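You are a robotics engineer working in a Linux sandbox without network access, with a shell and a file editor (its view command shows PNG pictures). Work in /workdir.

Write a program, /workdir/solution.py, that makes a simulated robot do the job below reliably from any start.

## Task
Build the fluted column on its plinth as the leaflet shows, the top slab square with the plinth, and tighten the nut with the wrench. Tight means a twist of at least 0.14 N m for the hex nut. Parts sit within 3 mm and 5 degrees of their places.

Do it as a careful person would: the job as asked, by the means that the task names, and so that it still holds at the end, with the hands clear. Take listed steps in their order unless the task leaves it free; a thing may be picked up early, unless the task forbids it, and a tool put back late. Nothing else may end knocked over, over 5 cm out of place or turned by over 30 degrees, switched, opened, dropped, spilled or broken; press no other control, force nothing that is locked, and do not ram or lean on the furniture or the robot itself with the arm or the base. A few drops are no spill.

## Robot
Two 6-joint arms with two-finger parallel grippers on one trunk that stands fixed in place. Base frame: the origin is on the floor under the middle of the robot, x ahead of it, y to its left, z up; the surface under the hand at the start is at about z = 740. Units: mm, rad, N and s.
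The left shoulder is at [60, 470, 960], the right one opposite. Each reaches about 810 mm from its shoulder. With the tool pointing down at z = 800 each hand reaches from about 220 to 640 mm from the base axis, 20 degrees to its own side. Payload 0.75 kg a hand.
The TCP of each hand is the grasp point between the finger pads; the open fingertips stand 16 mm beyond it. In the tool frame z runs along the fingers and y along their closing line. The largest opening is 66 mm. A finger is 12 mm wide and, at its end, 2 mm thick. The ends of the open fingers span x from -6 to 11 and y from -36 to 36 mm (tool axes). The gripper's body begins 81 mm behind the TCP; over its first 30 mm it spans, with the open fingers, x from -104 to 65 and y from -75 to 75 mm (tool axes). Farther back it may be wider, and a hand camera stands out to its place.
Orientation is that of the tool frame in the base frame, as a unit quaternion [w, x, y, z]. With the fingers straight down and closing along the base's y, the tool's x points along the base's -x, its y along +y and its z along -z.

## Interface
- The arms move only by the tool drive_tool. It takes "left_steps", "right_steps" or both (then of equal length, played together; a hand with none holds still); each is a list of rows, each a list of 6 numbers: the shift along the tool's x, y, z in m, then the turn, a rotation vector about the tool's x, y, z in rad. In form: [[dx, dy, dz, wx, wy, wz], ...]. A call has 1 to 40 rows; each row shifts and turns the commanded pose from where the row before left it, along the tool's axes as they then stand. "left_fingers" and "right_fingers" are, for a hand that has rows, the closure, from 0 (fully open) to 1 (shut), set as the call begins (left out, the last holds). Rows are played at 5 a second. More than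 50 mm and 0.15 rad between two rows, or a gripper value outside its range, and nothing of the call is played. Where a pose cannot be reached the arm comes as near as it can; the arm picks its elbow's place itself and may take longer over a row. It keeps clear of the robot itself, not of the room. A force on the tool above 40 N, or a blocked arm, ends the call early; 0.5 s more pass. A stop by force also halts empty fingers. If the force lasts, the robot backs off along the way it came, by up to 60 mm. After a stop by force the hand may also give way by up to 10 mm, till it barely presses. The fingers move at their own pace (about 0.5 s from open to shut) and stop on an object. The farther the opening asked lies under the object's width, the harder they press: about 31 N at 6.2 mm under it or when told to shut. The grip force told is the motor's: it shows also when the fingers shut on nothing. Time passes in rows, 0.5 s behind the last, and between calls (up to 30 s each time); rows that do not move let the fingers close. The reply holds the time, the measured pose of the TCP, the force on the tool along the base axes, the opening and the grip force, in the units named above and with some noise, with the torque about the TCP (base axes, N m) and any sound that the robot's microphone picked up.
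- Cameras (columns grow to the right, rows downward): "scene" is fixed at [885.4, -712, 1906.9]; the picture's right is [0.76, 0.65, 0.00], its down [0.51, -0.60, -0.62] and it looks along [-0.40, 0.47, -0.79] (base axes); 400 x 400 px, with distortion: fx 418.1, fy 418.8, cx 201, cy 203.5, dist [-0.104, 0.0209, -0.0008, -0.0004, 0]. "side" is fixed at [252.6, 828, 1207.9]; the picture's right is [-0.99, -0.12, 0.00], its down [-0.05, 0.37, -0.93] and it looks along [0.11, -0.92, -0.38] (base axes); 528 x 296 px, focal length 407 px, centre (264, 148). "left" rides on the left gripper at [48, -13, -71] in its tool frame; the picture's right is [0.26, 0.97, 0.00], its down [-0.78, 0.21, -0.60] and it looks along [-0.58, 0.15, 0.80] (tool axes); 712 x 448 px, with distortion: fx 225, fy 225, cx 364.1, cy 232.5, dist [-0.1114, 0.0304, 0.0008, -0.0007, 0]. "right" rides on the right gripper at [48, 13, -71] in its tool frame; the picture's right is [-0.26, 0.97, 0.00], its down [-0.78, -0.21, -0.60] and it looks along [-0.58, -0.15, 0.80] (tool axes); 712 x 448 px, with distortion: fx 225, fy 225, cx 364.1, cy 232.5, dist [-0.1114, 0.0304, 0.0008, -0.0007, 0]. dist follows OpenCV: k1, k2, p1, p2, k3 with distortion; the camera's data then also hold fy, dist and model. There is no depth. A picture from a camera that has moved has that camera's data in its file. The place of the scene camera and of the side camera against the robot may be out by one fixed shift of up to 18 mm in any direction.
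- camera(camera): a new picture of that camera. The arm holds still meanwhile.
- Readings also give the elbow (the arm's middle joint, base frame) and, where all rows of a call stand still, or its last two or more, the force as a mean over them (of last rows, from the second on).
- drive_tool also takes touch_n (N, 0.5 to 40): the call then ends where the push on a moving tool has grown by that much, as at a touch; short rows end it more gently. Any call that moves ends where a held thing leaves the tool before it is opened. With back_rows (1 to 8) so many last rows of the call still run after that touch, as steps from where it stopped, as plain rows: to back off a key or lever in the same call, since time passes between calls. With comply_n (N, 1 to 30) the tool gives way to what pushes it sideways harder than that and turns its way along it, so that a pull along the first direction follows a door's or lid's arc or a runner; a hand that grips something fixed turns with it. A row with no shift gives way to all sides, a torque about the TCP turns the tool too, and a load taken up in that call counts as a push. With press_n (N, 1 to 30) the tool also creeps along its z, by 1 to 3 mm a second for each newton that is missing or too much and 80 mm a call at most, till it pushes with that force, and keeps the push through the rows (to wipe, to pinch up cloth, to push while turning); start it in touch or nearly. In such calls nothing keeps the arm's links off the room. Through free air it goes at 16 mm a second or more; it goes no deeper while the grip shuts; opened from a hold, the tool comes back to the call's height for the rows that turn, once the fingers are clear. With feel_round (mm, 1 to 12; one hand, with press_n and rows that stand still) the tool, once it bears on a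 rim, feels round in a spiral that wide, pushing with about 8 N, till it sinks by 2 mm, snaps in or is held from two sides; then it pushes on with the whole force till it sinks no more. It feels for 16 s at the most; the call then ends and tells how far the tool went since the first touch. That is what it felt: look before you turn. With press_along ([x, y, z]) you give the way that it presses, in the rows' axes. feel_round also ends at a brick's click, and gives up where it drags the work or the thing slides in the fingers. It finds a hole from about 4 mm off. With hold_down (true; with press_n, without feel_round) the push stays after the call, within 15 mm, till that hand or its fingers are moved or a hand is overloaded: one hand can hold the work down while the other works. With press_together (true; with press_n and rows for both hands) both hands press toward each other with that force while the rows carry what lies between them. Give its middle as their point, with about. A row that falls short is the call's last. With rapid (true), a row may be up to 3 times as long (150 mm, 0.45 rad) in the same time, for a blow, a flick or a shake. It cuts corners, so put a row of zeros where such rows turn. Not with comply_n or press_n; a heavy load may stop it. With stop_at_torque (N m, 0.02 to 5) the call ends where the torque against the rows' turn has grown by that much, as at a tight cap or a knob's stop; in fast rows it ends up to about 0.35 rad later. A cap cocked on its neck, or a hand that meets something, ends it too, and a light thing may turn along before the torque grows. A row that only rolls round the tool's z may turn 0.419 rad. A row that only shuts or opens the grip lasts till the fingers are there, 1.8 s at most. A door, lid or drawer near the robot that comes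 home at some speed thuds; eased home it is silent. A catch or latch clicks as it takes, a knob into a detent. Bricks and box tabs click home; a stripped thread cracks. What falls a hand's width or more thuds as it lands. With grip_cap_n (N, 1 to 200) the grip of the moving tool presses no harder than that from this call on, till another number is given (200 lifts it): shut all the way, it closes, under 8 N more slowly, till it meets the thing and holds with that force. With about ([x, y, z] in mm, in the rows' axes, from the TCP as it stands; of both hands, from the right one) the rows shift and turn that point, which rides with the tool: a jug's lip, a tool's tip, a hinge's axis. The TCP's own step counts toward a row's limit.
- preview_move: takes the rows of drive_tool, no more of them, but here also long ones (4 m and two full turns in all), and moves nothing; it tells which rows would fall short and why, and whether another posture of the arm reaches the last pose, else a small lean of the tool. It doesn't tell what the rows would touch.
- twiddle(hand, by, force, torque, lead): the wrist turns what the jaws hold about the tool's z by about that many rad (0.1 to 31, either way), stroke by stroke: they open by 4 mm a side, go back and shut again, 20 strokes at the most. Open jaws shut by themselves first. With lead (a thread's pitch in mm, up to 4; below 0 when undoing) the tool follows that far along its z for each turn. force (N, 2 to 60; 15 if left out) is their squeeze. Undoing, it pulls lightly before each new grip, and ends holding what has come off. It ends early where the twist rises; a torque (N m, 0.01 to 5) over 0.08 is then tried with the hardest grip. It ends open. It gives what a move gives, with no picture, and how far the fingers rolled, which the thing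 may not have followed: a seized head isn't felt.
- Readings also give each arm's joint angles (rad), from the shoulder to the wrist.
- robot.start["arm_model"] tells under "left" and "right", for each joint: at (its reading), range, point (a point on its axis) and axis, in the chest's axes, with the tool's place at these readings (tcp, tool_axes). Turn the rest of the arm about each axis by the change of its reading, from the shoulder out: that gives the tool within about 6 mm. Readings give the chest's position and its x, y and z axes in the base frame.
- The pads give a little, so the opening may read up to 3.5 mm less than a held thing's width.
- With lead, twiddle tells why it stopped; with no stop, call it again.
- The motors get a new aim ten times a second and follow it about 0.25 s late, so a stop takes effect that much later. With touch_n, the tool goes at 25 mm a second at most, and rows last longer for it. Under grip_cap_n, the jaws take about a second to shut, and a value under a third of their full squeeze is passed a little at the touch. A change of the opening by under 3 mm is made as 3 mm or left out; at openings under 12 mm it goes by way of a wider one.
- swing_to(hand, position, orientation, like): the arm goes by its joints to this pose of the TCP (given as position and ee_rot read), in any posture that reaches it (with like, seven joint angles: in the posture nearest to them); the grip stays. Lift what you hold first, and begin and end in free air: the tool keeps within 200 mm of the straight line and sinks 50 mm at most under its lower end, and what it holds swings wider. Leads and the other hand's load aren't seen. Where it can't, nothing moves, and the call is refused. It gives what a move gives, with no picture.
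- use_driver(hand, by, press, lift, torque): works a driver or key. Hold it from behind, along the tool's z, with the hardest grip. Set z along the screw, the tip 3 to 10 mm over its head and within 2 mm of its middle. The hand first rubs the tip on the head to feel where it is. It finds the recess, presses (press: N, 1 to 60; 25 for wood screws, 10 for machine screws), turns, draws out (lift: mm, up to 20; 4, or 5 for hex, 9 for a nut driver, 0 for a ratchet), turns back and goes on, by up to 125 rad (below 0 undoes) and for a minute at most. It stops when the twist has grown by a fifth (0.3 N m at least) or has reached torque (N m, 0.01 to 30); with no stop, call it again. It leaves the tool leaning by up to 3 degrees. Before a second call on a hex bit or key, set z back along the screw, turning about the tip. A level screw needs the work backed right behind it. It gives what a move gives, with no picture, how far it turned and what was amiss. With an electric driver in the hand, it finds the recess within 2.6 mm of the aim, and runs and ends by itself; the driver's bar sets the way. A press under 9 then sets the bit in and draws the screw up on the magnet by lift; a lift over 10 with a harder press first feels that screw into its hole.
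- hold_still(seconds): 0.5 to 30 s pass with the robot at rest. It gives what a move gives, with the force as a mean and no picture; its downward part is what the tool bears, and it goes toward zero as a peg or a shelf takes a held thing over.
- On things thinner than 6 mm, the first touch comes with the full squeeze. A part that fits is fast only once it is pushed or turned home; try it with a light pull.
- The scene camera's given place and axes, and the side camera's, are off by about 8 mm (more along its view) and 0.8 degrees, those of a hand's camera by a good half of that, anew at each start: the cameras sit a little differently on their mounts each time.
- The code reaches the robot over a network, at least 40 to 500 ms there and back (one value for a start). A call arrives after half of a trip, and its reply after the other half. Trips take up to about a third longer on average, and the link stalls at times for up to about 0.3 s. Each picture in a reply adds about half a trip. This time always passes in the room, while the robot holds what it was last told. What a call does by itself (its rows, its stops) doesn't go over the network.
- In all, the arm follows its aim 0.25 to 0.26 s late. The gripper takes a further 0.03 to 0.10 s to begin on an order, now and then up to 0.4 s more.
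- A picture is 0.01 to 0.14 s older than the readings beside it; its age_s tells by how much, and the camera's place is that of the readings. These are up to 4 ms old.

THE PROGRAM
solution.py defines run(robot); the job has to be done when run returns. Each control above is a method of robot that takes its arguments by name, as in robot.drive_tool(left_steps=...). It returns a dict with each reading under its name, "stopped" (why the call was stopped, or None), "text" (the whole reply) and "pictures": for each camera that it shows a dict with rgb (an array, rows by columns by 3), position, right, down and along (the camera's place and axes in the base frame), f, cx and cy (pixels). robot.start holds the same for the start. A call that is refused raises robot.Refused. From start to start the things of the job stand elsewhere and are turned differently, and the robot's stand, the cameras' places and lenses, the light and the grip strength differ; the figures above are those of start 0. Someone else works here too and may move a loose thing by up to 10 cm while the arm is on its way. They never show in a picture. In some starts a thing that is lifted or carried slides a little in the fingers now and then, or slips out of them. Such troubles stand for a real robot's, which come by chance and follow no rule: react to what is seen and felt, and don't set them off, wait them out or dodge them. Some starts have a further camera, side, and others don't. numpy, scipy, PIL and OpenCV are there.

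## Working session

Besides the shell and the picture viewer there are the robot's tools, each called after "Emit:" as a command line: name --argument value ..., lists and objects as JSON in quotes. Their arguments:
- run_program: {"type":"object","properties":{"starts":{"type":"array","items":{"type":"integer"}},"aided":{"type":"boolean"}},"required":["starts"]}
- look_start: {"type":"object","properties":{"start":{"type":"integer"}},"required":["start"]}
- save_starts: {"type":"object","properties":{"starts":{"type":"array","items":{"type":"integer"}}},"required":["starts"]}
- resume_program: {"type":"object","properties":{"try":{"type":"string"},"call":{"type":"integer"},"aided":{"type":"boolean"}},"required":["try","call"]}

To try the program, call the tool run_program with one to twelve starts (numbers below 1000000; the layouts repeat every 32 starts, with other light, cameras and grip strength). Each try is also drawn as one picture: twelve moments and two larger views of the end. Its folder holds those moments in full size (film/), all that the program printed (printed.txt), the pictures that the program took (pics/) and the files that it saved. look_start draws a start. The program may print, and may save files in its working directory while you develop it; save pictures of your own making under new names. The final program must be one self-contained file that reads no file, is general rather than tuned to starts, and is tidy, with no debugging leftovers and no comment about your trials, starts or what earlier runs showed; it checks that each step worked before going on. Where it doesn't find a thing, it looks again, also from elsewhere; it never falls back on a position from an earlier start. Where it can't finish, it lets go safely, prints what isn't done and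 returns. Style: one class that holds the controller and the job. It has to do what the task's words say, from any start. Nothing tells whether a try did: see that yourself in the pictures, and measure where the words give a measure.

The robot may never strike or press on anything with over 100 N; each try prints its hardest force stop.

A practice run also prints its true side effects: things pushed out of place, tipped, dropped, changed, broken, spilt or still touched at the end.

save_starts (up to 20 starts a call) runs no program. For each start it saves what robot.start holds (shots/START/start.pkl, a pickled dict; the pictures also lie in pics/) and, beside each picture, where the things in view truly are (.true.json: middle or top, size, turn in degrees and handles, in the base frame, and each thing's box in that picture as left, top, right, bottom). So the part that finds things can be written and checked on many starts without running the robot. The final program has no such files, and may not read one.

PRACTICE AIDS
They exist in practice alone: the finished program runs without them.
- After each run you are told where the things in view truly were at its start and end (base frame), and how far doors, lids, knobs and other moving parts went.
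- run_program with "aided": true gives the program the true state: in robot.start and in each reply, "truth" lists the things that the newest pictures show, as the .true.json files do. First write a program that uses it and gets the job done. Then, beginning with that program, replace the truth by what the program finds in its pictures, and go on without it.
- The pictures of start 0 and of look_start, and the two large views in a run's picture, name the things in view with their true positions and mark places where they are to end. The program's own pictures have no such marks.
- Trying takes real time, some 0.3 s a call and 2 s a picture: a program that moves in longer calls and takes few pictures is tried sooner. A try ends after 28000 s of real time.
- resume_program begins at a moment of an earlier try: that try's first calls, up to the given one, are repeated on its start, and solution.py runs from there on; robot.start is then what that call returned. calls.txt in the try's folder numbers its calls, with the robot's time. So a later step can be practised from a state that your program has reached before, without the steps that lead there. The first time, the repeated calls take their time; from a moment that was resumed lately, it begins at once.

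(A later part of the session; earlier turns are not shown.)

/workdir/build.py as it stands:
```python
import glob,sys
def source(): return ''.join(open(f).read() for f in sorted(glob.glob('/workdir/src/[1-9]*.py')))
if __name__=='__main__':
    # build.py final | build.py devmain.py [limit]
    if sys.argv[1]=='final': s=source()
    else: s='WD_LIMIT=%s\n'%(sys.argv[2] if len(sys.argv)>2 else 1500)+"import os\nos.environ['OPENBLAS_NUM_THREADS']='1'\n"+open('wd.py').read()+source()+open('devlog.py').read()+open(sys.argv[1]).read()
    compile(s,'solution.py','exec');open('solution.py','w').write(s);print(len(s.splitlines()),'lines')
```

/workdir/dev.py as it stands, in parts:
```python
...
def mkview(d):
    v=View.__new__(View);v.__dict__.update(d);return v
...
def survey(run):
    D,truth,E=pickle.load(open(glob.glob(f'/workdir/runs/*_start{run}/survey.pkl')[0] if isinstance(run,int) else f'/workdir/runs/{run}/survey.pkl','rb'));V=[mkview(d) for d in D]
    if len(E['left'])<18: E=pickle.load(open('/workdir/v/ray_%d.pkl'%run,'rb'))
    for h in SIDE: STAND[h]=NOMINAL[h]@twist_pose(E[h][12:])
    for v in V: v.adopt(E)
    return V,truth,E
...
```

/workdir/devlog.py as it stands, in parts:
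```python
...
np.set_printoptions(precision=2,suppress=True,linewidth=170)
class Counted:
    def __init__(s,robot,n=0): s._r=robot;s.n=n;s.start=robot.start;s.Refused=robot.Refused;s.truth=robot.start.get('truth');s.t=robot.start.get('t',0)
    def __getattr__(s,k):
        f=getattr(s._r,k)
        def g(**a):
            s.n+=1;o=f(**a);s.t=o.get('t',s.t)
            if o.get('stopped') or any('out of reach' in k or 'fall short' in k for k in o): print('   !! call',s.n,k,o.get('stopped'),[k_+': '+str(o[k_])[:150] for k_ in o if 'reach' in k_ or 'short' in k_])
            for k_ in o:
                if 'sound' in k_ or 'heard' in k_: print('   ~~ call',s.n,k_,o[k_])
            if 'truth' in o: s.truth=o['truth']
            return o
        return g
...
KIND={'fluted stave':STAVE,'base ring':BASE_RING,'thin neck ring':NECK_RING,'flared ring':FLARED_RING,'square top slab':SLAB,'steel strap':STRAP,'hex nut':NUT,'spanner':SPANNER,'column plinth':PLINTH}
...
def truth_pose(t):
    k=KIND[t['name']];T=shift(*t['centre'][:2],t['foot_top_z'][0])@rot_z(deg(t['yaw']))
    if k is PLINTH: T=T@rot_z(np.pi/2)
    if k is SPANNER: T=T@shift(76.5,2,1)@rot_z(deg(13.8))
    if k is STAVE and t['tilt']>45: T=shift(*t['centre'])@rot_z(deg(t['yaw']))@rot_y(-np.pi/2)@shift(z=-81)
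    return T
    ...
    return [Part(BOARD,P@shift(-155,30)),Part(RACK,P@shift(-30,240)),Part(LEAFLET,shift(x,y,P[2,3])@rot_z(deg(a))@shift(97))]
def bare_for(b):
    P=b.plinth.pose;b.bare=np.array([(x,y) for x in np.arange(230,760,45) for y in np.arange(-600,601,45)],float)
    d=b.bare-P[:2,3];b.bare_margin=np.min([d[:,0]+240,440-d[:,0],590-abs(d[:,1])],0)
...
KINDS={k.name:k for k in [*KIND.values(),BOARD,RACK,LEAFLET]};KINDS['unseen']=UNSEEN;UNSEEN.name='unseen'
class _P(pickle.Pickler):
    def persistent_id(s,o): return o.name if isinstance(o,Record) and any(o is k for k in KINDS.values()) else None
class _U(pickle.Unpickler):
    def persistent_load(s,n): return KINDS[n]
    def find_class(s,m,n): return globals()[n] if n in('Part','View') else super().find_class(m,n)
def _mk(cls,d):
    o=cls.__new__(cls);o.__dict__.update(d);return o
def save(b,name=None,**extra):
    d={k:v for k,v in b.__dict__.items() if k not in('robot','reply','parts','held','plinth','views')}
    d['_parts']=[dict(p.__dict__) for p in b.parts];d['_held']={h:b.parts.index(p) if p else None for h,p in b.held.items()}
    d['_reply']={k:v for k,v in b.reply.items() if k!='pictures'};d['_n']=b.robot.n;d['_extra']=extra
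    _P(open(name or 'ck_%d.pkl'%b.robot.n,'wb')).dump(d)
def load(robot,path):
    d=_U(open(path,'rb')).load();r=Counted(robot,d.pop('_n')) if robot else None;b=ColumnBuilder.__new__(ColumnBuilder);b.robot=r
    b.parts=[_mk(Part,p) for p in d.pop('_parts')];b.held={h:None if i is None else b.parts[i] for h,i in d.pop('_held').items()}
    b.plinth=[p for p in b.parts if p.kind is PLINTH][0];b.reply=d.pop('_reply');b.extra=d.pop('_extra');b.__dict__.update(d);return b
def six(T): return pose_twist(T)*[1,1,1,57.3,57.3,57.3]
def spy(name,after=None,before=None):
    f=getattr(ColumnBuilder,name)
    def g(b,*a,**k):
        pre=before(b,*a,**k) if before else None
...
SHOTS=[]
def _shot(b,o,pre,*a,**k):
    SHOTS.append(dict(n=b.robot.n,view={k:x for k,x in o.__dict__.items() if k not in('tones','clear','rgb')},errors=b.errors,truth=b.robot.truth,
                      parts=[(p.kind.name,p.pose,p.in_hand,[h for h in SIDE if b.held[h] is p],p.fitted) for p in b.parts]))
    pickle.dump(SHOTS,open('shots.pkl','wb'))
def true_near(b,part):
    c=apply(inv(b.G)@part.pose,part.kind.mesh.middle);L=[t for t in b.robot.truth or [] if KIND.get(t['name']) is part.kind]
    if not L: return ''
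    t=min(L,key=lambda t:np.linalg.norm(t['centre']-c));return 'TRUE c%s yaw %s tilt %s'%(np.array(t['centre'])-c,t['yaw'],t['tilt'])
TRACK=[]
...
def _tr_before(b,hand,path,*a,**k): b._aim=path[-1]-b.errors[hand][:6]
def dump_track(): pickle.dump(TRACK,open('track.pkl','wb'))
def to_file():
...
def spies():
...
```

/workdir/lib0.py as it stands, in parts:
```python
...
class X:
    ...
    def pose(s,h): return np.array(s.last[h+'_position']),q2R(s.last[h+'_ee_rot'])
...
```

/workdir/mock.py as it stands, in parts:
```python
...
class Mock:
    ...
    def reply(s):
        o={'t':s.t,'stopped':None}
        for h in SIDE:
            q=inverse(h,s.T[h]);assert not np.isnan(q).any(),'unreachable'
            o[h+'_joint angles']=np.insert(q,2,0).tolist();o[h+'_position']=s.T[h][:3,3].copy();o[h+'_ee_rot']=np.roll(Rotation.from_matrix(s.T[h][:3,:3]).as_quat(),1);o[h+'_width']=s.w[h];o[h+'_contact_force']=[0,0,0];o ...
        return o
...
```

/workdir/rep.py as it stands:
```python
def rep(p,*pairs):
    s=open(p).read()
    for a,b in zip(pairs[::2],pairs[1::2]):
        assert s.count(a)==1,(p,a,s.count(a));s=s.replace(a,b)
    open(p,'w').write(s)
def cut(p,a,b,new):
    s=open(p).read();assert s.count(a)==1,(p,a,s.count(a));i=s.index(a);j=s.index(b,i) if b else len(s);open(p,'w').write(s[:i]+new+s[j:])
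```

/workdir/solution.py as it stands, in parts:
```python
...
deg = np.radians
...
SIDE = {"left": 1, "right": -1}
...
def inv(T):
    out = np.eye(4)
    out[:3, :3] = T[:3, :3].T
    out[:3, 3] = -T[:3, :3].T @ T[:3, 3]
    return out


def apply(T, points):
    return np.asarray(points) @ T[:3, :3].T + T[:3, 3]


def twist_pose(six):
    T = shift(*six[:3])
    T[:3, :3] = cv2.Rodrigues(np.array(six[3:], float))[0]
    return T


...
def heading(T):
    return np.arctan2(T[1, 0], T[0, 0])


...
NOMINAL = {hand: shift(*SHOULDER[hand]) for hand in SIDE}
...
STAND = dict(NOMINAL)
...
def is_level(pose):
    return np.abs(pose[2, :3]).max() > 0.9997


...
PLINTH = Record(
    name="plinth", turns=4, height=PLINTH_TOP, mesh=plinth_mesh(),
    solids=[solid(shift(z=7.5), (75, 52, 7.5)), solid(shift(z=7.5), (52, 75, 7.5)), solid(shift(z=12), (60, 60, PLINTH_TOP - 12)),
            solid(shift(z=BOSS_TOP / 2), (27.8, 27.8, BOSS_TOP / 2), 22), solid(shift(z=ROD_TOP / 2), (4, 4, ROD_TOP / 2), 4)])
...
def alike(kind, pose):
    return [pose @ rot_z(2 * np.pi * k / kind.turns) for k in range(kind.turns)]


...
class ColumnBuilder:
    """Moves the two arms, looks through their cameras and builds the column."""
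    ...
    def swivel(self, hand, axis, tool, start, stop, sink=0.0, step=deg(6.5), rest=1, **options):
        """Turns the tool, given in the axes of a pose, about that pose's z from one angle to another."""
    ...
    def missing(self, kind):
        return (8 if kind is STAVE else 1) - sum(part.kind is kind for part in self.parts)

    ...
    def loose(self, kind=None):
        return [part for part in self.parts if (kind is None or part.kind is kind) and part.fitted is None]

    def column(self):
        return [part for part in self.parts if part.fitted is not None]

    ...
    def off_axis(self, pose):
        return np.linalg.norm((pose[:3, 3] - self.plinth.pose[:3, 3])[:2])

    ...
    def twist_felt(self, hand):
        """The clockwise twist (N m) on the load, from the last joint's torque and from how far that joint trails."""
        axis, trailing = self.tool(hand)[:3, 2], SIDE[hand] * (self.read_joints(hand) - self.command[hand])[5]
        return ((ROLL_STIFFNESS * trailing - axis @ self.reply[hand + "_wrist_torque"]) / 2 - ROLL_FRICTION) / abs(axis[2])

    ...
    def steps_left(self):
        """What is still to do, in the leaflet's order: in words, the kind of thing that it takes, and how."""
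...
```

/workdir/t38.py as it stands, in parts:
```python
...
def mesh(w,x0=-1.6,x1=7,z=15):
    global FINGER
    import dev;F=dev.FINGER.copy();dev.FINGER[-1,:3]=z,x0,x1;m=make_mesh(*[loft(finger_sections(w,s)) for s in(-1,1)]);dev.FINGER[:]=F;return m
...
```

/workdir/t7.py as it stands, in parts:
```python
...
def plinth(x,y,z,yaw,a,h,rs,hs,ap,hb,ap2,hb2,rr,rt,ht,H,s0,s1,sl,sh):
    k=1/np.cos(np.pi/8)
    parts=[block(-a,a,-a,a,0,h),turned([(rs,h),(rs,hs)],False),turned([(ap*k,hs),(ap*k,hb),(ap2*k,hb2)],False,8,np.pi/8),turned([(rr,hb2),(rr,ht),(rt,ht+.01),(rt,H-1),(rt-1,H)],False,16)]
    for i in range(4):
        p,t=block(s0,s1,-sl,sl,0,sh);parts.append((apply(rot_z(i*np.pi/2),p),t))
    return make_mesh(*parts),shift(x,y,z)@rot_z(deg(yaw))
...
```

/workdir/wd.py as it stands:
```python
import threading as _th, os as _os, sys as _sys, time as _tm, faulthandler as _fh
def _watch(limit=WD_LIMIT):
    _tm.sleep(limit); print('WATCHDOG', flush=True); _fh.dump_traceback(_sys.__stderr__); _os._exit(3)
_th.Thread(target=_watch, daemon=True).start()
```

```bash
cd /workdir && cat src/25_mesh.py dev.py; cat mock.py t65.py t66.py
```

```text
# ---------------------------------------------------------------- shapes, and fitting them to pictures

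def loft(sections, closed=False):
    """Triangles over anticlockwise outlines that run from below, round the outside, upward."""
    sections = np.array(sections, float)
    count, n = sections.shape[:2]
    k = np.arange(n)
    triangles = []
    for a in range(count if closed else count - 1):
        low, high = a * n, (a + 1) % count * n
        triangles += [np.c_[low + k, low + (k + 1) % n, high + (k + 1) % n], np.c_[low + k, high + (k + 1) % n, high + k]]
    if not closed:
        fan = np.c_[np.zeros(n - 2, int), k[1:-1], k[2:]]
        triangles += [fan[:, ::-1], fan + (count - 1) * n]
    return sections.reshape(-1, 3), np.vstack(triangles)


def at_height(outline, z):
    return np.c_[outline, np.full(len(outline), z)]


def circle(radius, count=48, phase=0.0):
    angles = np.arange(count) * 2 * np.pi / count + phase
    return radius * np.c_[np.cos(angles), np.sin(angles)]


def block(x0, x1, y0, y1, z0, z1):
    return loft([at_height([(x0, y0), (x1, y0), (x1, y1), (x0, y1)], z) for z in (z0, z1)])


def turned(profile, closed=True, count=48, phase=0.0):
    return loft([at_height(circle(r, count, phase), z) for r, z in profile], closed)


def pierced(corners, radius, height, per_side):
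    """A plate with these corners and a round hole in its middle."""
    corners = np.array(corners, float)
    rim = np.vstack([np.linspace(a, b, per_side, endpoint=False) for a, b in zip(corners, np.roll(corners, -1, 0))])
    hole = circle(radius, len(rim), np.arctan2(*rim[per_side // 2, ::-1]) - np.pi / len(corners))
    return loft([at_height(hole, 0), at_height(rim, 0), at_height(rim, height), at_height(hole, height)], closed=True)


def make_mesh(*parts):
    """Joins lofts and lists each edge with the two triangles beside it."""
    starts = np.cumsum([0] + [len(points) for points, _ in parts])
    points = np.vstack([points for points, _ in parts])
    triangles = np.vstack([part[1] + start for part, start in zip(parts, starts)])
    a, b, c = points[triangles].transpose(1, 0, 2)
    normals = unit(np.cross(b - a, c - a))
    ends = np.sort(triangles[:, [0, 1, 1, 2, 2, 0]].reshape(-1, 2), axis=1)
    order = np.lexsort(ends.T)
    sides = (order // 3).reshape(-1, 2)
    return Record(points=points, triangles=triangles, normals=normals, edges=ends[order[::2]], sides=sides,
                  sharp=(normals[sides[:, 0]] * normals[sides[:, 1]]).sum(1) < np.cos(deg(38)),
                  middle=(points.min(0) + points.max(0)) / 2, radius=np.linalg.norm(np.ptp(points, axis=0)) / 2)


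def hidden_by(mesh, pose, eye, points, slack=1.2):
    """Which points (base frame) the mesh at this pose hides from the eye."""
    back = inv(pose)
    eye, rays = apply(back, eye), apply(back, points) - apply(back, eye)
    lengths = np.linalg.norm(rays, axis=1)
    near = np.linalg.norm(np.cross(rays, mesh.middle - eye), axis=1) < mesh.radius * lengths
    hidden = np.zeros(len(points), bool)
    if near.any():
        a, b, c = (mesh.points[mesh.triangles] - eye).transpose(1, 0, 2)
        facing = (a * mesh.normals).sum(1) < 0
        a, b, c, normals, rays = a[facing], b[facing], c[facing], mesh.normals[facing], rays[near]
        through = (rays @ np.cross(a, b).T <= 0) & (rays @ np.cross(b, c).T <= 0) & (rays @ np.cross(c, a).T <= 0)
        before = (rays @ normals.T) * (1 - slack / lengths[near])[:, None] < (a * normals).sum(1)
        hidden[near] = (through & before).any(1)
    return hidden


def visible_edges(view, mesh, pose, spacing=4.0, blockers=()):
    """Points (the mesh's axes) about spacing pixels apart on the outline and the creases that the view shows."""
    eye = apply(inv(pose), view.eye)
    start, stop = mesh.points[mesh.edges[:, 0]], mesh.points[mesh.edges[:, 1]]
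    facing = np.einsum("nkj,nj->nk", mesh.normals[mesh.sides], unit(eye - start))
    outline = (facing[:, 0] > 0) != (facing[:, 1] > 0)
    chosen = np.nonzero(outline | (mesh.sharp & (facing.min(1) > 0.08)))[0]
    pixels = view.project(apply(pose, mesh.points))
    lengths = np.minimum(np.linalg.norm(np.diff(pixels[mesh.edges[chosen]], axis=1)[:, 0], axis=1), 900) / spacing
    ends = np.cumsum(lengths)
    marks = np.arange(0.5, ends[-1] if len(ends) else 0)
    index = np.searchsorted(ends, marks)
    edge, share = chosen[index], 1 - (ends[index] - marks) / lengths[index]
    points = start[edge] + (stop - start)[edge] * share[:, None]
    world = apply(pose, points)
    pixels = view.project(world)
    keep = view.shows(pixels, 4)
    for other, place in [(mesh, pose)] + list(blockers):
        keep[keep] = ~hidden_by(other, place, view.eye, world[keep])
    edge, share, points, world, pixels = edge[keep], share[keep], points[keep], world[keep], pixels[keep]
    along = unit(view.project(world + 0.5 * unit(stop - start)[edge] @ pose[:3, :3].T) - pixels)
    across = along[:, ::-1] * [1, -1]
    outward = view.project(world + 0.5 * mesh.normals[mesh.sides[edge]].sum(1) @ pose[:3, :3].T) - pixels
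    across *= np.where((across * outward).sum(1) < 0, -1, 1)[:, None]
    return Record(points=points, pixels=pixels, across=across, outline=outline[edge], edge=edge, share=share)


def sample(image, pixels):
    flat = np.ascontiguousarray(pixels.reshape(-1, 2), np.float32)
    padded = np.resize(flat, (-(-len(flat) // 512), 512, 2)) if len(flat) else np.zeros((1, 1, 2), np.float32)
    values = cv2.remap(image, padded, None, cv2.INTER_LINEAR, borderMode=cv2.BORDER_REPLICATE)
    return values.reshape(-1, *image.shape[2:])[:len(flat)].reshape(pixels.shape[:-1] + image.shape[2:])


def edge_profiles(view, edges, reach):
    """Strength (0 to 1) of the picture's edges across each point, every half pixel out to reach."""
    offsets = np.arange(-reach - 1, reach + 1.25, 0.5)
    along = edges.across[:, ::-1] * [1, -1]
    lines = edges.pixels[:, None] + edges.across[:, None] * offsets[:, None]
    colour = sum(sample(view.tones, lines + along[:, None] * step) for step in (-1.3, 0, 1.3)) / 3
    change = np.linalg.norm(colour[:, 4:] - colour[:, :-4], axis=2)
    return offsets[2:-2], change


def edge_candidates(view, edges, reach, count=4):
    """For each point the places (pixels across) and weights of the few clearest edges near it."""
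    offsets, change = edge_profiles(view, edges, reach)
    left, middle, right = change[:, :-2], change[:, 1:-1], change[:, 2:]
    peaks = np.where((middle > left) & (middle >= right), middle, 0)
    places = offsets[1:-1] + 0.25 * (right - left) / np.maximum(2 * middle - left - right, 1e-6) * (peaks > 0)
    best = np.argsort(-peaks, axis=1)[:, :count]
    strength = np.take_along_axis(peaks, best, 1) ** 2
    return np.take_along_axis(places, best, 1), strength / (strength + CLEAR_EDGE ** 2)


CLEAR_EDGE = 0.09


def nearest_edges(places, weights, predicted, spread):
    """Soft choice among each point's candidates: the miss in pixels and how much it counts."""
    miss = places - predicted[:, None]
    belief = weights * np.exp(-0.5 * (miss / spread) ** 2)
    total = belief.sum(1)
    return (belief * miss).sum(1) / (total + 1e-9), total / (total + 0.25), belief.max(1)


def fit_pose(mesh, pose, views, spread, reaches=(6, 3), blockers=(), spacing=4.0, carrier=None):
    """Moves the mesh until its edges lie on the pictures' edges.

    spread: how far (mm, rad, in the mesh's own axes) the pose may be off, or a matrix of six such ways.
    With a carrier, the pose is in that hand's axes.
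    The score (0 to 1) is the share of its visible edges that the pictures bear out."""
    spread, spacing = np.diag(spread) if np.ndim(spread) == 1 else spread, min(spacing, mesh.radius / 5)
    change, score, normal, count = np.zeros(6), 0.0, np.eye(6), 0
    for reach in reaches:
        slopes, places, weights = [], [], []
        for view in views:
            here = (view.tools[carrier] if carrier else np.eye(4)) @ pose @ twist_pose(spread @ change)
            other = OTHER[view.hand]
            edges = visible_edges(view, mesh, here, spacing, [*blockers, (hand_mesh(round(view.widths[other])), view.tools[other])])
            if len(edges.points):
                moved = [view.project(apply(here, edges.points + 0.2 * axis)) - edges.pixels for axis in np.eye(3)]
                slope = np.einsum("knj,nj->nk", moved, edges.across) / 0.2
                slopes.append(np.c_[slope, np.cross(edges.points, slope)] @ spread)
                found = edge_candidates(view, edges, reach)
                places.append(found[0])
                weights.append(found[1])
        if not slopes:
            break
        slope, places, weights, step = np.vstack(slopes), np.vstack(places), np.vstack(weights), np.zeros(6)
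        for width in np.geomspace(reach * 0.55, max(0.7, reach * 0.2), 7):
            miss, counts, _ = nearest_edges(places, weights, slope @ step, width)
            weighted = slope.T * counts / (2.0 * width ** 2 + 1)
            normal = weighted @ slope + np.eye(6)
            step += np.linalg.solve(normal, weighted @ miss - change - step)
        change += step
        score, count = nearest_edges(places, weights, slope @ step, 0.9)[2].mean(), len(slope)
    return Record(pose=pose @ twist_pose(spread @ change), score=score, count=count,
                  doubt=np.sqrt(np.diag(spread @ np.linalg.inv(normal) @ spread.T)))


def spread_about(pivot, spread):
    """The matrix for fit_pose of a spread that is given in the axes of pivot, a pose in the mesh's own."""
    R, arm = pivot[:3, :3], np.cross(pivot[:3, 3], pivot[:3, :3].T).T
    return np.block([[R, arm], [np.zeros((3, 3)), R]]) * spread


def joined(things, pose):
    """One mesh, in the axes of this pose, of several (mesh, pose)."""
    return make_mesh(*[(apply(inv(pose) @ place, mesh.points), mesh.triangles) for mesh, place in things])


def best_fit(mesh, poses, views, spread, blockers=(), carrier=None):
    """The best of the fits that start from these poses."""
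    rough = [fit_pose(mesh, pose, views, spread, (12, 6, 3), blockers, 7.0, carrier) for pose in poses]
    return fit_pose(mesh, max(rough, key=lambda fit: fit.score).pose, views, spread, (4, 3), blockers, 4.0, carrier)


def fit_on_level(mesh, pose, views, across, up, tilt, yaw, reaches, blockers=(), spacing=4.0):
    """fit_pose with a spread in level axes about the mesh's middle."""
    pivot = inv(pose) @ shift(*apply(pose, mesh.middle))
    return fit_pose(mesh, pose, views, spread_about(pivot, [across, across, up, tilt, tilt, yaw]), reaches, blockers, spacing)


def levelled(mesh, pose, floor):
    """The nearest pose at which one of the mesh's axes is upright and its origin's level, or else its lowest point, is on the floor."""
    axis = np.abs(pose[2, :3]).argmax()
    T, lean = pose.copy(), np.cross(pose[:3, axis] * np.sign(pose[2, axis]), UP)
    T[:3, :3] = Rotation.from_rotvec(unit(lean) * np.arcsin(np.linalg.norm(lean))).as_matrix() @ pose[:3, :3]
    T[:3, 3] += apply(pose, mesh.middle) - apply(T, mesh.middle)
    return shift(z=floor - min(apply(T, mesh.points)[:, 2].min(), T[2, 3])) @ T


def is_level(pose):
    return np.abs(pose[2, :3]).max() > 0.9997
import os
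os.environ['OPENBLAS_NUM_THREADS']='1'
import glob,pickle,sys,time,json
import build;open('/workdir/v/_all.py','w').write(build.source());exec(compile(build.source(),'/workdir/v/_all.py','exec'))
np.set_printoptions(precision=2,suppress=True,linewidth=170)
def show(im,name='a',s=1):
    if s!=1: im=cv2.resize(im,None,fx=s,fy=s,interpolation=cv2.INTER_CUBIC)
    cv2.imwrite(f'/workdir/v/{name}.png',im[...,::-1] if im.ndim==3 else im)
def grid(ims,n):
    ims=list(ims)
    while len(ims)%n: ims.append(ims[0]*0)
    return np.vstack([np.hstack(ims[i:i+n]) for i in range(0,len(ims),n)])
def mkview(d):
    v=View.__new__(View);v.__dict__.update(d);return v
def views6():
    D,E=pickle.load(open("/workdir/views6.pkl","rb"));[d.pop("tones",0) for d in D];return [mkview(dict(d,eye=d['pose'][:3,3],tools={d['hand']:d['tool'],OTHER[d['hand']]:shift(0,0,3000)},widths={h:66 for h in SIDE})) for d in D],E

def overlay(v,items,s=3,centre=None,r=None):
    """items: list of (mesh,pose)"""
    im=cv2.resize(v.rgb,None,fx=s,fy=s,interpolation=cv2.INTER_CUBIC)
    for m,T in items:
        e=visible_edges(v,m,T,2.5)
        for u in v.project(apply(T,e.points)): cv2.circle(im,tuple(((u+.5)*s-.5).round().astype(int)),1,(0,0,255),-1)
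    if centre is None: return im
    u=np.clip(v.project(np.array(centre,float)),r,[712-r,448-r]).astype(int)
    return im[(u[1]-r)*s:(u[1]+r)*s,(u[0]-r)*s:(u[0]+r)*s]
def fit_shape(make,P,views,fixed=(),reaches=(6,4,3,2,2),blockers=()):
    """make(**P)->(mesh,pose); fits the dict P"""
    P=dict(P);keys=[k for k in P if k not in fixed];P0=dict(P)
    for reach in reaches:
        m,T=make(**P);var=[make(**dict(P,**{k:P[k]+0.05})) for k in keys];A=[];pl=[];we=[]
        for v in views:
            e=visible_edges(v,m,T,3,blockers)
            if not len(e.points): continue
            pt=lambda m,T:v.project(apply(T,m.points[m.edges[e.edge,0]]*(1-e.share[:,None])+m.points[m.edges[e.edge,1]]*e.share[:,None]))
            A.append(np.array([((pt(*x)-e.pixels)*e.across).sum(1)/0.05 for x in var]).T);a,b=edge_candidates(v,e,reach);pl.append(a);we.append(b)
        A=np.vstack(A);pl=np.vstack(pl);we=np.vstack(we);st=np.zeros(len(keys));d0=np.array([P[k]-P0[k] for k in keys])
        for w in np.geomspace(reach*.55,0.7,7):
            mi,c,sc=nearest_edges(pl,we,A@st,w);Wt=A.T*c/(2*w*w+1);N=Wt@A+np.eye(len(keys))/4;st+=np.linalg.solve(N,Wt@mi-(d0+st)/4)
        for k,x in zip(keys,st): P[k]+=x
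    sd=np.sqrt(np.diag(np.linalg.inv(N)))
    print('score %.2f'%sc.mean(),' '.join('%s=%.2f(%.1f)'%(k,P[k],s) for k,s in zip(keys,sd)));return P
def survey(run):
    D,truth,E=pickle.load(open(glob.glob(f'/workdir/runs/*_start{run}/survey.pkl')[0] if isinstance(run,int) else f'/workdir/runs/{run}/survey.pkl','rb'));V=[mkview(d) for d in D]
    if len(E['left'])<18: E=pickle.load(open('/workdir/v/ray_%d.pkl'%run,'rb'))
    for h in SIDE: STAND[h]=NOMINAL[h]@twist_pose(E[h][12:])
    for v in V: v.adopt(E)
    return V,truth,E
SURV=[0,4,51,63,38,39,45,52,65,72,73,75,79,81,83,86,92,93,71,84]
def shots(run):
    S=pickle.load(open(f'/workdir/runs/{run}/shots.pkl','rb'));out=[]
    F=sorted([f for f in glob.glob(f'/workdir/runs/{run}/pics/*.png') if not os.path.basename(f).startswith('000') and ('left' in f or 'right' in f)],key=lambda f:int(os.path.basename(f).split('_')[0]))
    for s,f in zip(S,F[len(F)-len(S):]):
        f=[f]
        v=mkview(dict(s['view'],rgb=np.ascontiguousarray(cv2.imread(f[0])[...,::-1])));v.adopt(s['errors']);v.n=s['n'];v.truth=s['truth'];v.errors=s['errors']
        K={k.name:k for k in (STAVE,BASE_RING,NECK_RING,FLARED_RING,SLAB,STRAP,NUT,SPANNER,PLINTH)}
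        v.items=[(K[n],v.tools[h[0]]@ih if h else P,h,ih) for n,P,ih,h,ft in s['parts']];out.append(v)
    return out
def ov(v,s=1.5,**k): 
    im=overlay(v,[(kd.mesh,P) for kd,P,h,ih in v.items],s,**k);cv2.putText(im,'%d %s'%(v.n,v.hand),(5,20),0,.7,(255,255,0),2);return im
def plot(x,y,c,xr,yr,title,gx=.25,gy=.25,W=560,H=330):
    im=np.full((H,W,3),255,np.uint8);X=lambda v:int((v-xr[0])/(xr[1]-xr[0])*W);Y=lambda v:int(H-(v-yr[0])/(yr[1]-yr[0])*H)
    for g in np.arange(-40,41): cv2.line(im,(0,Y(g*gy)),(W,Y(g*gy)),(0,0,0) if g==0 else (220,220,220),1);cv2.line(im,(X(g*gx),0),(X(g*gx),H),(0,0,0) if g==0 else (220,220,220),1)
    for a,b,k in zip(x,y,c): cv2.circle(im,(X(np.clip(a,*xr)),Y(np.clip(b,*yr))),2,k,-1)
    cv2.putText(im,title,(5,20),0,.6,(0,0,0),1);return im

def close(n):
    V,truth,E=survey(n);W=[mkview(d) for d in pickle.load(open(glob.glob(f'/workdir/runs/*_start{n}/close.pkl')[0],'rb'))[0]]
    for v in W: v.adopt(E)
    return W
from dev import *
exec(open('devlog.py').read())
class Mock:
    class Refused(Exception): pass
    def __init__(s,truth):
        s.T={h:forward(h,posture(h,*PARK)) for h in SIDE};s.w={h:66. for h in SIDE};s.t=0;s.next_width=10;s.start=s.reply();s.start['truth']=truth;s.pics=0
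    def reply(s):
        o={'t':s.t,'stopped':None}
        for h in SIDE:
            q=inverse(h,s.T[h]);assert not np.isnan(q).any(),'unreachable'
            o[h+'_joint angles']=np.insert(q,2,0).tolist();o[h+'_position']=s.T[h][:3,3].copy();o[h+'_ee_rot']=np.roll(Rotation.from_matrix(s.T[h][:3,:3]).as_quat(),1);o[h+'_width']=s.w[h];o[h+'_contact_force']=[0,0,0];o[h+'_wrist_torque']=[0,0,0];o[h+'_finger_force']=0
        return o
    def drive_tool(s,**a):
        for h in SIDE:
            rows=a.get(h+'_steps',[]);assert len(rows)<=40
            for r in rows:
                assert np.linalg.norm(r[:3])<=.05 and np.linalg.norm(r[3:])<=.15,r
                s.T[h]=s.T[h]@twist_pose(np.array(r)*[1e3,1e3,1e3,1,1,1]);s.t+=.2
            if h+'_fingers' in a: s.w[h]=max(66*(1-a[h+'_fingers']),s.next_width)
        s.t+=.8;return s.reply()
    def preview_move(s,**a): s.t+=.3;return {'every row is in reach':1,'t':s.t}
    def swing_to(s,hand,position,orientation,like):
        s.T[hand]=forward(hand,np.delete(like,2));s.t+=1;return s.reply()
    def hold_still(s,seconds): s.t+=seconds;return s.reply()
    def camera(s,camera):
        s.t+=.3;s.pics+=1;return {'t':s.t,'pictures':{camera:dict(rgb=np.zeros((448,712,3),np.uint8),f=225,cx=364,cy=232,dist=[-.11,.03,0,0,0])}}
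def layout(n):
    L={}
    for f in glob.glob(f'shots/{n}/pics/*.true.json'):
        for t in json.load(open(f))['things']: L[t['name'],tuple(t['centre'])]=t
    return list(L.values())
def mock_builder(n):
    m=Mock(layout(n));b=ColumnBuilder(Counted(m));b.G=np.eye(4);b.rest_error=lambda h,q,r:np.zeros(6)
    for t in m.start['truth']:
        if t['name'] not in KIND: continue
        p=Part(KIND[t['name']],truth_pose(t));b.parts.append(p)
        if p.kind is PLINTH: b.plinth=p;p.fitted=p.pose
    b.fixtures=fixtures_for(b.plinth.pose,LEAF.get(n) or LEAF.get(n+32))
    bare_for(b);tk=b.take
    def take(p,c,**k): m.next_width=c.grasp.width;b.log.append('%s%s%+.0f(%.1f)'%(('*' if c.staged else '')+c.hand[0],'' if p.kind is not STAVE else 'B' if c.grasp.width>20 else 'A',np.degrees(c.grasp.lean),c.cost));tk(p,c,**k)
    b.take=take;b.log=[];return b,m
_fit=fit_pose
def fit_pose(mesh,pose,views,*a,**k): return Record(pose=pose,score=.7,count=100,doubt=np.full(6,.1))
def best_fit(mesh,poses,*a,**k): return fit_pose(mesh,poses[0],[])
def why(s,k):
    balls = hand_balls(s.hand, s.kind.grasps[k].width + 2 * s.play);balls[:, 3] += np.minimum(0.04 * (TIP[2] - balls[:, 2]), 6)
    P,r=body_points(s.hand,s.Q[k],balls);C=np.array([distance_to(x,P)-r for x in s.solids]);i,w,j=np.unravel_index(C.argmin(),C.shape)
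    return 'bound %.1f room %.1f step %d ball %s solid %s %s'%(s.bound[k],C.min(),w,balls[j] if j<len(balls) else 'arm%d'%(j-len(balls)),s.solids[i].pose[:3,3].round(),s.solids[i].half)
"""dry run of the whole job on detected poses: t65.py starts"""
exec(open('t63.py').read().split("if __name__")[0])
def from_truth(n):
    STAND.update(NOMINAL);L=layout(n);m=Mock([]);b=ColumnBuilder(Counted(m));b.G=np.eye(4)
    for t in sorted(L,key=lambda t:t['name']!='column plinth'):
        if t['name'] in KIND: b.parts.append(Part(KIND[t['name']],truth_pose(t)))
    b.plinth=b.parts[0];b.plinth.fitted=P=b.plinth.pose;b.fixtures=fixtures_for(P,(P[0,3]+170,-230+P[1,3]*.5,0));b.survey=Survey.__new__(Survey)
    d=ground(0,1)[...,:2]-P[:2,3];b.survey.inland=np.min([d[...,0]+250,440-d[...,0],590-abs(ground(0,1)[...,1])],0)
    if b.missing(SPANNER): b.parts.append(Part(SPANNER,P@shift(-178,-24,17)@rot_z(deg(-76))))
    if b.missing(NUT): b.parts.append(Part(NUT,P@shift(-130,-30,5)))
    return b,m
def prepare(n):
    if n not in SURV: return from_truth(n)
    b,truth=restore(n);nut=b.loose(NUT)[0]
    if glob.glob(f'runs/*_start{n}/close.pkl'):
        f='v/nut_%d.pkl'%n
        if not os.path.exists(f):
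            W=close(n);b.look_round=lambda *a:W;b.inspect_nut(nut);pickle.dump(nut.pose,open(f,'wb'));del b.look_round
        nut.pose=pickle.load(open(f,'rb'))
    STAND.update(NOMINAL);m=Mock([]);b2=ColumnBuilder(Counted(m))
    for k in 'G table parts fixtures plinth survey'.split(): setattr(b2,k,getattr(b,k))
    return b2,m
ALL=[prepare(int(n)) for n in sys.argv[1:]]
exec('_fit=fit_pose'+open('mock.py').read().split('_fit=fit_pose')[1])
for k in('fit_pose','best_fit'): setattr(sys.modules['dev'],k,globals()[k])
def rig(b,m):
    b.rest_error=lambda h,q,r:np.zeros(6);b.log=[];tk=b.take;b.calibrated=True;b.in_doubt=False
    def take(p,c,**k): m.next_width=c.grasp.width;b.log.append('%s%s%s%+.0f(%.1f)'%({'stave':'','base ring':'BR','neck ring':'| NR','flared ring':'FR','top slab':'SL','strap':'ST','nut':'NU','spanner':'SP'}[p.kind.name],('~' if k else '*' if c.staged else '')+c.hand[0],'' if p.kind is not STAVE else 'M' if c.grasp.width>30 else 'K' if c.grasp.width==27 else 'B' if c.grasp.width>20 else 'A',np.degrees(c.grasp.lean),c.cost));tk(p,c,**k)
    b.take=take;b.inspect_nut=lambda n:None;b.take_stock=lambda v:b.log.append('[stock]');b.tour=lambda **k:[]
    def down():
        nut=b.nut_on_rod();nut.pose=nut.fitted=b.on_plinth(STRAP_TOP)@rot_z(.7);p=b.plan_strokes(nut);b.log.append('sweep %.0f lean %.0f'%(np.degrees(p.sweep),np.degrees(p.grasp.lean)));b.snug=True
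    b.run_nut_down=down;b.twist_felt=lambda h:b.turned/deg(300)
    tug=b.tug_clear
    def tug_clear(p):
        tug(p)
        if p.kind is NUT: p.pose=levelled(NUT.mesh,shift(*p.pose[:3,3])@rot_z(heading(p.pose)),b.table+5)
    b.tug_clear=tug_clear
    sys.modules['dev'].print=lambda *a:b.log.append('[%s]'%a[0])
if __name__=='__main__':
  for n,(b,m) in zip(sys.argv[1:],ALL):
    rig(b,m);t0=time.process_time();sys.modules['dev'].MOST_SETBACKS=1;b.build()
    print(n,b.plinth.pose[:2,3].round(),' '.join(b.log),'calls',b.robot.n,'t %.0f cpu %.0f'%(m.t,time.process_time()-t0),flush=True)
exec(open('t65.py').read().split("if __name__=='__main__':\n  for n,(b,m)")[0])
import builtins
def plan_view(b,part,s=0.62):
    im=np.full((int(1300*s),int(750*s),3),255,np.uint8);px=lambda p:np.round(np.c_[(p[:,0]-50),(650-p[:,1])]*s).astype(np.int32)
    cv2.fillConvexPoly(im,cv2.convexHull(px(at_height(place_of(np.argwhere(b.survey.inland>0)),0))),(225,240,235))
    for h in SIDE:
        for r in (600,700,750,800): cv2.circle(im,tuple(map(int,px(SHOULDER[h][None])[0])),int(r*s),(200,200,255) if h=='left' else (255,200,200),1)
    for p in b.fixtures+b.parts:
        cv2.polylines(im,[cv2.convexHull(px(apply(p.pose,p.kind.mesh.points)))],True,(255,0,0) if p is part else (0,0,0),1)
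        if p.kind is STAVE: a=px(apply(p.pose,[[0,0,0],[20,0,0]] if p.pose[2,2]>.7 else [[0,0,162],[0,0,182]]));cv2.line(im,tuple(map(int,a[0])),tuple(map(int,a[1])),(0,150,0),1)
    return im
def stuck(b,m):
    rig(b,m);br=b.bring;last={}
    def bring(p,w): last['p'],last['w']=p,w;return br(p,w)
    b.bring=bring
    try:
        for k in range(25):
            if b.steps_left(): b.advance()
    except Trouble as e: return last['p'],last['w']
    return None,None
if __name__=='__main__':
  ims=[]
  for n,(b,m) in zip(sys.argv[1:],ALL):
    p,w=stuck(b,m);im=plan_view(b,p);cv2.putText(im,n,(5,20),0,.7,(0,0,0),2);ims.append(im)
    if p is None: continue
    print(n,p.kind.name,'at',p.pose[:3,3].round(),'x',p.pose[:3,0],'z',p.pose[:3,2],'dist',[int(np.linalg.norm((p.pose[:3,3]-SHOULDER[h])[:2])) for h in SIDE])
    for nm,S in (('take',b.takes(p)),('put',b.puts(p,w))):
        for h in SIDE:
            L=[(s.bound[k],s,k) for s in S if s.hand==h for k in np.nonzero(np.isfinite(s.bound))[0]];ok=[x for x in L if np.isfinite(x[1].cost(x[2]))]
            print('   ',nm,h,'reach',len(L),'free',len(ok),sorted({(p.kind.grasps[k].width,round(np.degrees(p.kind.grasps[k].lean))) for _,s,k in ok})[:12],why(*min(L,key=lambda x:x[0])[1:]) if L and not ok else '')
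  show(grid(ims,4))
```

```bash
cd /workdir && df -h . | tail -1; du -sh runs; ls runs | tail -20; ls runs/014_start71 runs/013* | head -40; cat runs/013*/printed.txt | head; sed -n 1,40p t63.py
```

```text
/dev/vda        252G  3.0G   79G   4% /
1.4G	runs
011_start0
011_start38
011_start4
011_start45
011_start52
011_start63
012_start52
013_start52
014_start65
014_start71
014_start72
014_start73
014_start75
014_start79
014_start81
014_start83
014_start84
014_start86
014_start92
014_start93
runs/013_start52:
calls.txt
ck_607.pkl
ck_621.pkl
ck_633.pkl
ck_693.pkl
film
film.png
log.txt
pics
printed.txt
shots.pkl
solution.py
track.pkl

runs/014_start71:
calls.txt
close.pkl
film
film.png
log.txt
pics
printed.txt
solution.py
survey.pkl
exec(open('mock.py').read().split('_fit=fit_pose')[0])
def restore(n):
    V,truth,E=survey(n);G,table,tint,inland,parts,fix=pickle.load(open('v/stock_%d.pkl'%n,'rb'))
    b=ColumnBuilder(Counted(Mock([])));survey(n);b.G=G;b.table=table;b.parts=[Part(KINDS[k],P) for k,P in parts];b.fixtures=[Part(KINDS[k],P) for k,P in fix];b.plinth=b.parts[0];b.plinth.fitted=b.plinth.pose
    b.survey=Survey.__new__(Survey);b.survey.tint=tint;b.survey.inland=inland
    return b,truth
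if __name__=='__main__':
  ims=[]
  for n in map(int,sys.argv[1:]):
    W=close(n);b,truth=restore(n);p=b.loose(NUT)[0];t0=time.process_time();b.look_round=lambda *a:W;p.pose=shift(*eval(os.environ.get('D','0,0,0')))@p.pose
    f=b.inspect_nut(p);T=[t for t in truth if t['name']=='hex nut'][0];mid=apply(p.pose,NUT.mesh.middle)
    print(n,'cpu %.1f'%(time.process_time()-t0),'truth',T['centre'],T['yaw'],T['tilt'],'%.2f n%d'%(f.score,f.count),apply(inv(b.G),mid)-T['centre'],'tilt %.0f'%np.degrees(np.arccos(min(1,p.pose[2,2]))),'yaw %.0f'%np.degrees(wrap(heading(inv(b.G)@p.pose)-deg(T['yaw']),np.pi/3)),'lowest %.1f'%(apply(p.pose,NUT.mesh.points)[:,2].min()-b.table))
    for v in W: ims.append(overlay(v,[(NUT.mesh,f.pose)],4,mid,22))
    cv2.putText(ims[-3],str(n),(3,15),0,.5,(255,255,0),2)
  show(grid(ims,9))
```

```bash
cd /workdir && cp -r src src_015b && python3 - <<'E'
from rep import *
s=open('devlog.py').read()
i=s.index('def bare_for(b):');j=s.index('KINDS={')
s=s[:i]+s[j:]
i=s.index('class _P(');j=s.index('def six(T)')
s=s[:i]+'''class _P(pickle.Pickler):
    def persistent_id(s,o): return o.name if isinstance(o,Record) and any(o is k for k in KINDS.values()) else None
class _U(pickle.Unpickler):
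    def persistent_load(s,n): return KINDS[n]
def _mk(cls,d):
    o=cls.__new__(cls);o.__dict__.update(d);return o
def save(b,name=None,**extra):
    d={k:v for k,v in b.__dict__.items() if k not in('robot','reply','parts','held','plinth','lost','fixtures','survey') and not callable(v)}
    for k in 'parts','lost','fixtures': d['_'+k]=[dict(p.__dict__) for p in getattr(b,k)]
    d['_held']={h:b.parts.index(p) if p else None for h,p in b.held.items()};d['_stand']=dict(STAND)
    d['_survey']=b.survey and dict(b.survey.__dict__,views=[],layers={},inland=b.survey.inland.astype(np.float16))
    d['_reply']={k:v for k,v in b.reply.items() if k!='pictures'};d['_n']=b.robot.n;d['_extra']=extra
    _P(open(name or 'ck_%d.pkl'%b.robot.n,'wb')).dump(d)
def load(robot,path):
    d=_U(open(path,'rb')).load();n=d.pop('_n');r=Counted(robot,n) if robot else None;b=ColumnBuilder.__new__(ColumnBuilder);b.robot=r
    for k in 'parts','lost','fixtures': setattr(b,k,[_mk(Part,p) for p in d.pop('_'+k)])
    b.held={h:None if i is None else b.parts[i] for h,i in d.pop('_held').items()};STAND.update(d.pop('_stand'))
    S=d.pop('_survey');b.survey=S and _mk(Survey,dict(S,inland=S['inland'].astype(float)))
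    b.plinth=next((p for p in b.parts if p.kind is PLINTH),None);b.reply=d.pop('_reply');b.extra=d.pop('_extra');b.__dict__.update(d);return b
'''+s[j:]
s=s.replace('''            s.n+=1;o=f(**a);s.t=o.get('t',s.t)
''','''            if s.t>s.cap: raise OutOfTime()
            s.n+=1;o=f(**a);s.t=o.get('t',s.t)
''').replace('class Counted:\n','class OutOfTime(BaseException): pass\nclass Counted:\n    cap=1e9\n')
s=s.replace("            if 'truth' in o: s.truth=o['truth']\n","            if 'truth' in o and o.get('pictures'):\n                s.truth=o['truth']\n                for t in s.truth: s.seen[t['name']]=t\n")
s=s.replace("s.t=robot.start.get('t',0)\n","s.t=robot.start.get('t',0);s.seen={t['name']:t for t in s.truth or []}\n")
s=s.replace("""    SHOTS.append(dict(n=b.robot.n,""","""    SHOTS.append(dict(n=b.robot.n,local=b.local,""").replace("    pickle.dump(SHOTS,open('shots.pkl','wb'))\n","")
s=s.replace("def dump_track(): pickle.dump(TRACK,open('track.pkl','wb'))","def dump_track(): pickle.dump(TRACK,open('track.pkl','wb'));pickle.dump(SHOTS,open('shots.pkl','wb'))")
s+='''
def stock_text(b):
    out=[]
    for p in b.loose():
        c=apply(p.pose,p.kind.mesh.middle);out.append('%s%s%s'%(p.kind.name[:6],c.round().astype(int).tolist(),'' if is_level(p.pose) else '/'))
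    return 'fitted %d missing %s | %s'%(len(b.column()),[k.name for k in KIND.values() if b.missing(k)],' '.join(out))
def _workplace(b,o,pre):
    t=b.robot.seen.get('column plinth');b.G=np.eye(4)
    if t: b.G=b.plinth.pose@inv(min(alike(PLINTH,truth_pose(t)),key=lambda T:abs(heading(T))))
    return 'plinth %s G %s fixtures %s'%(b.plinth.pose[:3,3].round(1),(b.plinth.pose[:3,3]-apply(inv(b.G),b.plinth.pose[:3,3])).round(1),[(f.kind.name,f.pose[:2,3].round().tolist()) for f in b.fixtures])
def _adv(b):
    save(b);dump_track();print('---- %4d %5.0fs cpu %.0f  next: %s%s'%(b.robot.n,b.robot.t,time.process_time(),[w for w,_,_ in b.steps_left()][:1],' (in doubt)'*b.in_doubt))
def job_spies():
    spies()
    spy('find_workplace',_workplace);spy('advance',None,_adv);spy('take_stock',lambda b,o,pre,v:'%d views '%len(v)+stock_text(b))
    spy('inspect_nut',lambda b,o,pre,p:'score %.2f n%d tilt %.0f z %.1f %s'%(o.score,o.count,np.degrees(np.arccos(min(1,p.pose[2,2]))),p.pose[2,3]-b.table,true_near(b,p)))
    spy('tug_clear',lambda b,o,pre,p:p.kind.name);spy('set_aside',lambda b,o,pre,g:'%s %s'%([p.kind.name for p in g],o));spy('free_hand',lambda b,o,pre,h:h)
    def note(b,kind,fits):
        if len(fits)==1 and hasattr(fits[0],'likeness') and b.plinth and b.off_axis(fits[0].pose)<45 and len(b.column())>1: print('     still_there',kind.name,'score %.2f n%d likeness %.2f'%(fits[0].score,fits[0].count,fits[0].likeness))
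    ColumnBuilder.note=note
def guarded(b,f):
    try: f()
    except OutOfTime: print('OUT OF TIME')
    except Exception: print(traceback.format_exc())
    dump_track();import resource,builtins
    m='END calls %d t %.0f cpu %.0f rss %d left %s'%(b.robot.n,b.robot.t,time.process_time(),resource.getrusage(resource.RUSAGE_SELF).ru_maxrss//1000,list(dict.fromkeys(w for w,_,_ in b.steps_left()))[:2]);print(m);builtins.print(m)
'''
open('devlog.py','w').write(s)
open('x15.py','w').write('''
def overtighten(b):
    """goes on pulling to learn where the thread gives"""
    pull=ColumnBuilder.pull_spanner
    def more(b,hand,axis,start,stop):
        start=pull(b,hand,axis,start,stop)
        if b.tight:
            print('OVER from here');tool=inv(b.held[hand].in_hand);b.tight=False;b.over=True
            for k in range(30):
                if start-deg(5)<stop-0.01: return start
                b.swivel(hand,b.local@axis,tool,start,start-deg(5),step=deg(2),rest=2);start-=deg(5);b.turned+=deg(5)
                if b.twist_felt(hand)>1.0 or b.turned>deg(230): break
            b.tight=True
        return start
    ColumnBuilder.pull_spanner=more
def run(robot):
    r=Counted(robot);r.cap=2300;b=ColumnBuilder(r);b.G=np.eye(4);job_spies();print(os.getcwd())
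    if any(abs(t['centre'][0]-OVER[0])+abs(t['centre'][1]-OVER[1])<2 for t in r.truth or [] if t['name']=='column plinth'): overtighten(b)
    guarded(b,b.build)
''')
rep('dev.py',"        v=mkview(dict(s['view'],rgb=","        for h in SIDE: STAND[h]=NOMINAL[h]@twist_pose(s['errors'][h][12:])\n        v=mkview(dict(s['view'],rgb=")
rep('mock.py',"    bare_for(b);tk","    tk")
E
python3 - <<'E'
import json,glob
for n in range(32):
    L={}
    for f in glob.glob(f'/workdir/shots/{n}/pics/*.true.json'):
        for t in json.load(open(f))['things']: L[t['name']]=t
    print(n,L['column plinth']['centre'],end=' | ')
E
grep -n "truth" runs/013_start52/solution.py | head -5; python3 t65.py 52 65
```

```text
0 [415.0, -10.0, 845.0] | 1 [465.0, 240.0, 845.0] | 2 [415.0, -10.0, 845.0] | 3 [415.0, 90.0, 845.0] | 4 [565.0, -60.0, 845.0] | 5 [415.0, -60.0, 845.0] | 6 [515.0, -10.0, 845.0] | 7 [415.0, -10.0, 845.0] | 8 [465.0, 40.0, 845.0] | 9 [465.0, 40.0, 845.0] | 10 [465.0, 40.0, 845.0] | 11 [465.0, 40.0, 845.0] | 12 [415.0, 90.0, 845.0] | 13 [465.0, 40.0, 845.0] | 14 [465.0, 40.0, 845.0] | 15 [465.0, -10.0, 845.0] | 16 [465.0, 40.0, 845.0] | 17 [465.0, 90.0, 845.0] | 18 [465.0, 40.0, 845.0] | 19 [515.0, -10.0, 845.0] | 20 [465.0, -110.0, 845.0] | 21 [415.0, 90.0, 845.0] | 22 [515.0, 40.0, 845.0] | 23 [465.0, 40.0, 845.0] | 24 [465.0, 240.0, 845.0] | 25 [465.0, 40.0, 845.0] | 26 [465.0, 90.0, 845.0] | 27 [465.0, -60.0, 845.0] | 28 [465.0, 40.0, 845.0] | 29 [515.0, 40.0, 845.0] | 30 [465.0, 40.0, 845.0] | 31 [465.0, 40.0, 845.0] | 1623:    def __init__(s,robot,n=0): s._r=robot;s.n=n;s.start=robot.start;s.Refused=robot.Refused;s.truth=robot.start.get('truth');s.t=robot.start.get('t',0)
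1631:            if 'truth' in o: s.truth=o['truth']
1639:def truth_pose(t):
1655:    me=[t['centre'] for t in robot.start['truth']]
1657:        D,truth,E=pickle.load(open(glob.glob(f'/workdir/runs/00[89]_start{n}/survey.pkl')[0],'rb'))
52 [ 467. -106.] BRr-30(4.7) rA-30(2.8) rA+0(3.0) rA-40(3.2) lA-50(3.7) lA-50(4.2) rA-40(4.6) lA-50(4.7) lB-40(7.2) | NRr+20(3.1) FRr-20(2.5) SLr-10(2.6) ST~r-40(9.5) STr+10(2.7) NUr-30(3.0) sweep 180 lean 0 SPr+10(3.1) [The column is built and its nut is tight.] calls 328 t 587 cpu 13
65 [465. 239.] BRl-30(4.7) lA+10(2.3) lA-20(2.2) lA-20(2.3) lA-10(2.4) lA-10(2.4) lA+10(2.5) lA+0(2.6) *lB-30(7.4) lA-10(2.6) | NRl-40(5.7) FRl-30(3.5) SL*r+10(6.5) SLl-20(2.7) STl-30(2.4) NU~l+60(10.2) NUl-10(2.7) sweep 180 lean 0 SPl+10(2.6) [The column is built and its nut is tight.] calls 357 t 631 cpu 18
```

```bash
cd /workdir && sed -i 's/r.cap=2300/r.cap=1900/' x15.py && sed -i '1i OVER=(465,-110)' x15.py && python3 build.py x15.py 5400 && python3 - <<'E'
exec(open('/workdir/solution.py').read().replace('WD_LIMIT=5400','WD_LIMIT=100'))
import os;os.chdir('/tmp')
class R:
    Refused=Exception
exec(open('/workdir/mock.py').read().split("exec(open('devlog.py').read())")[1].split('def layout')[0])
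m=Mock([]);r=Counted(m);b=ColumnBuilder(r);b.G=np.eye(4);save(b,'/tmp/x.pkl');b2=load(m,'/tmp/x.pkl');print(b2.steps_left()[:2][0][0])
E
```

```text
2349 lines
fit the base ring
```

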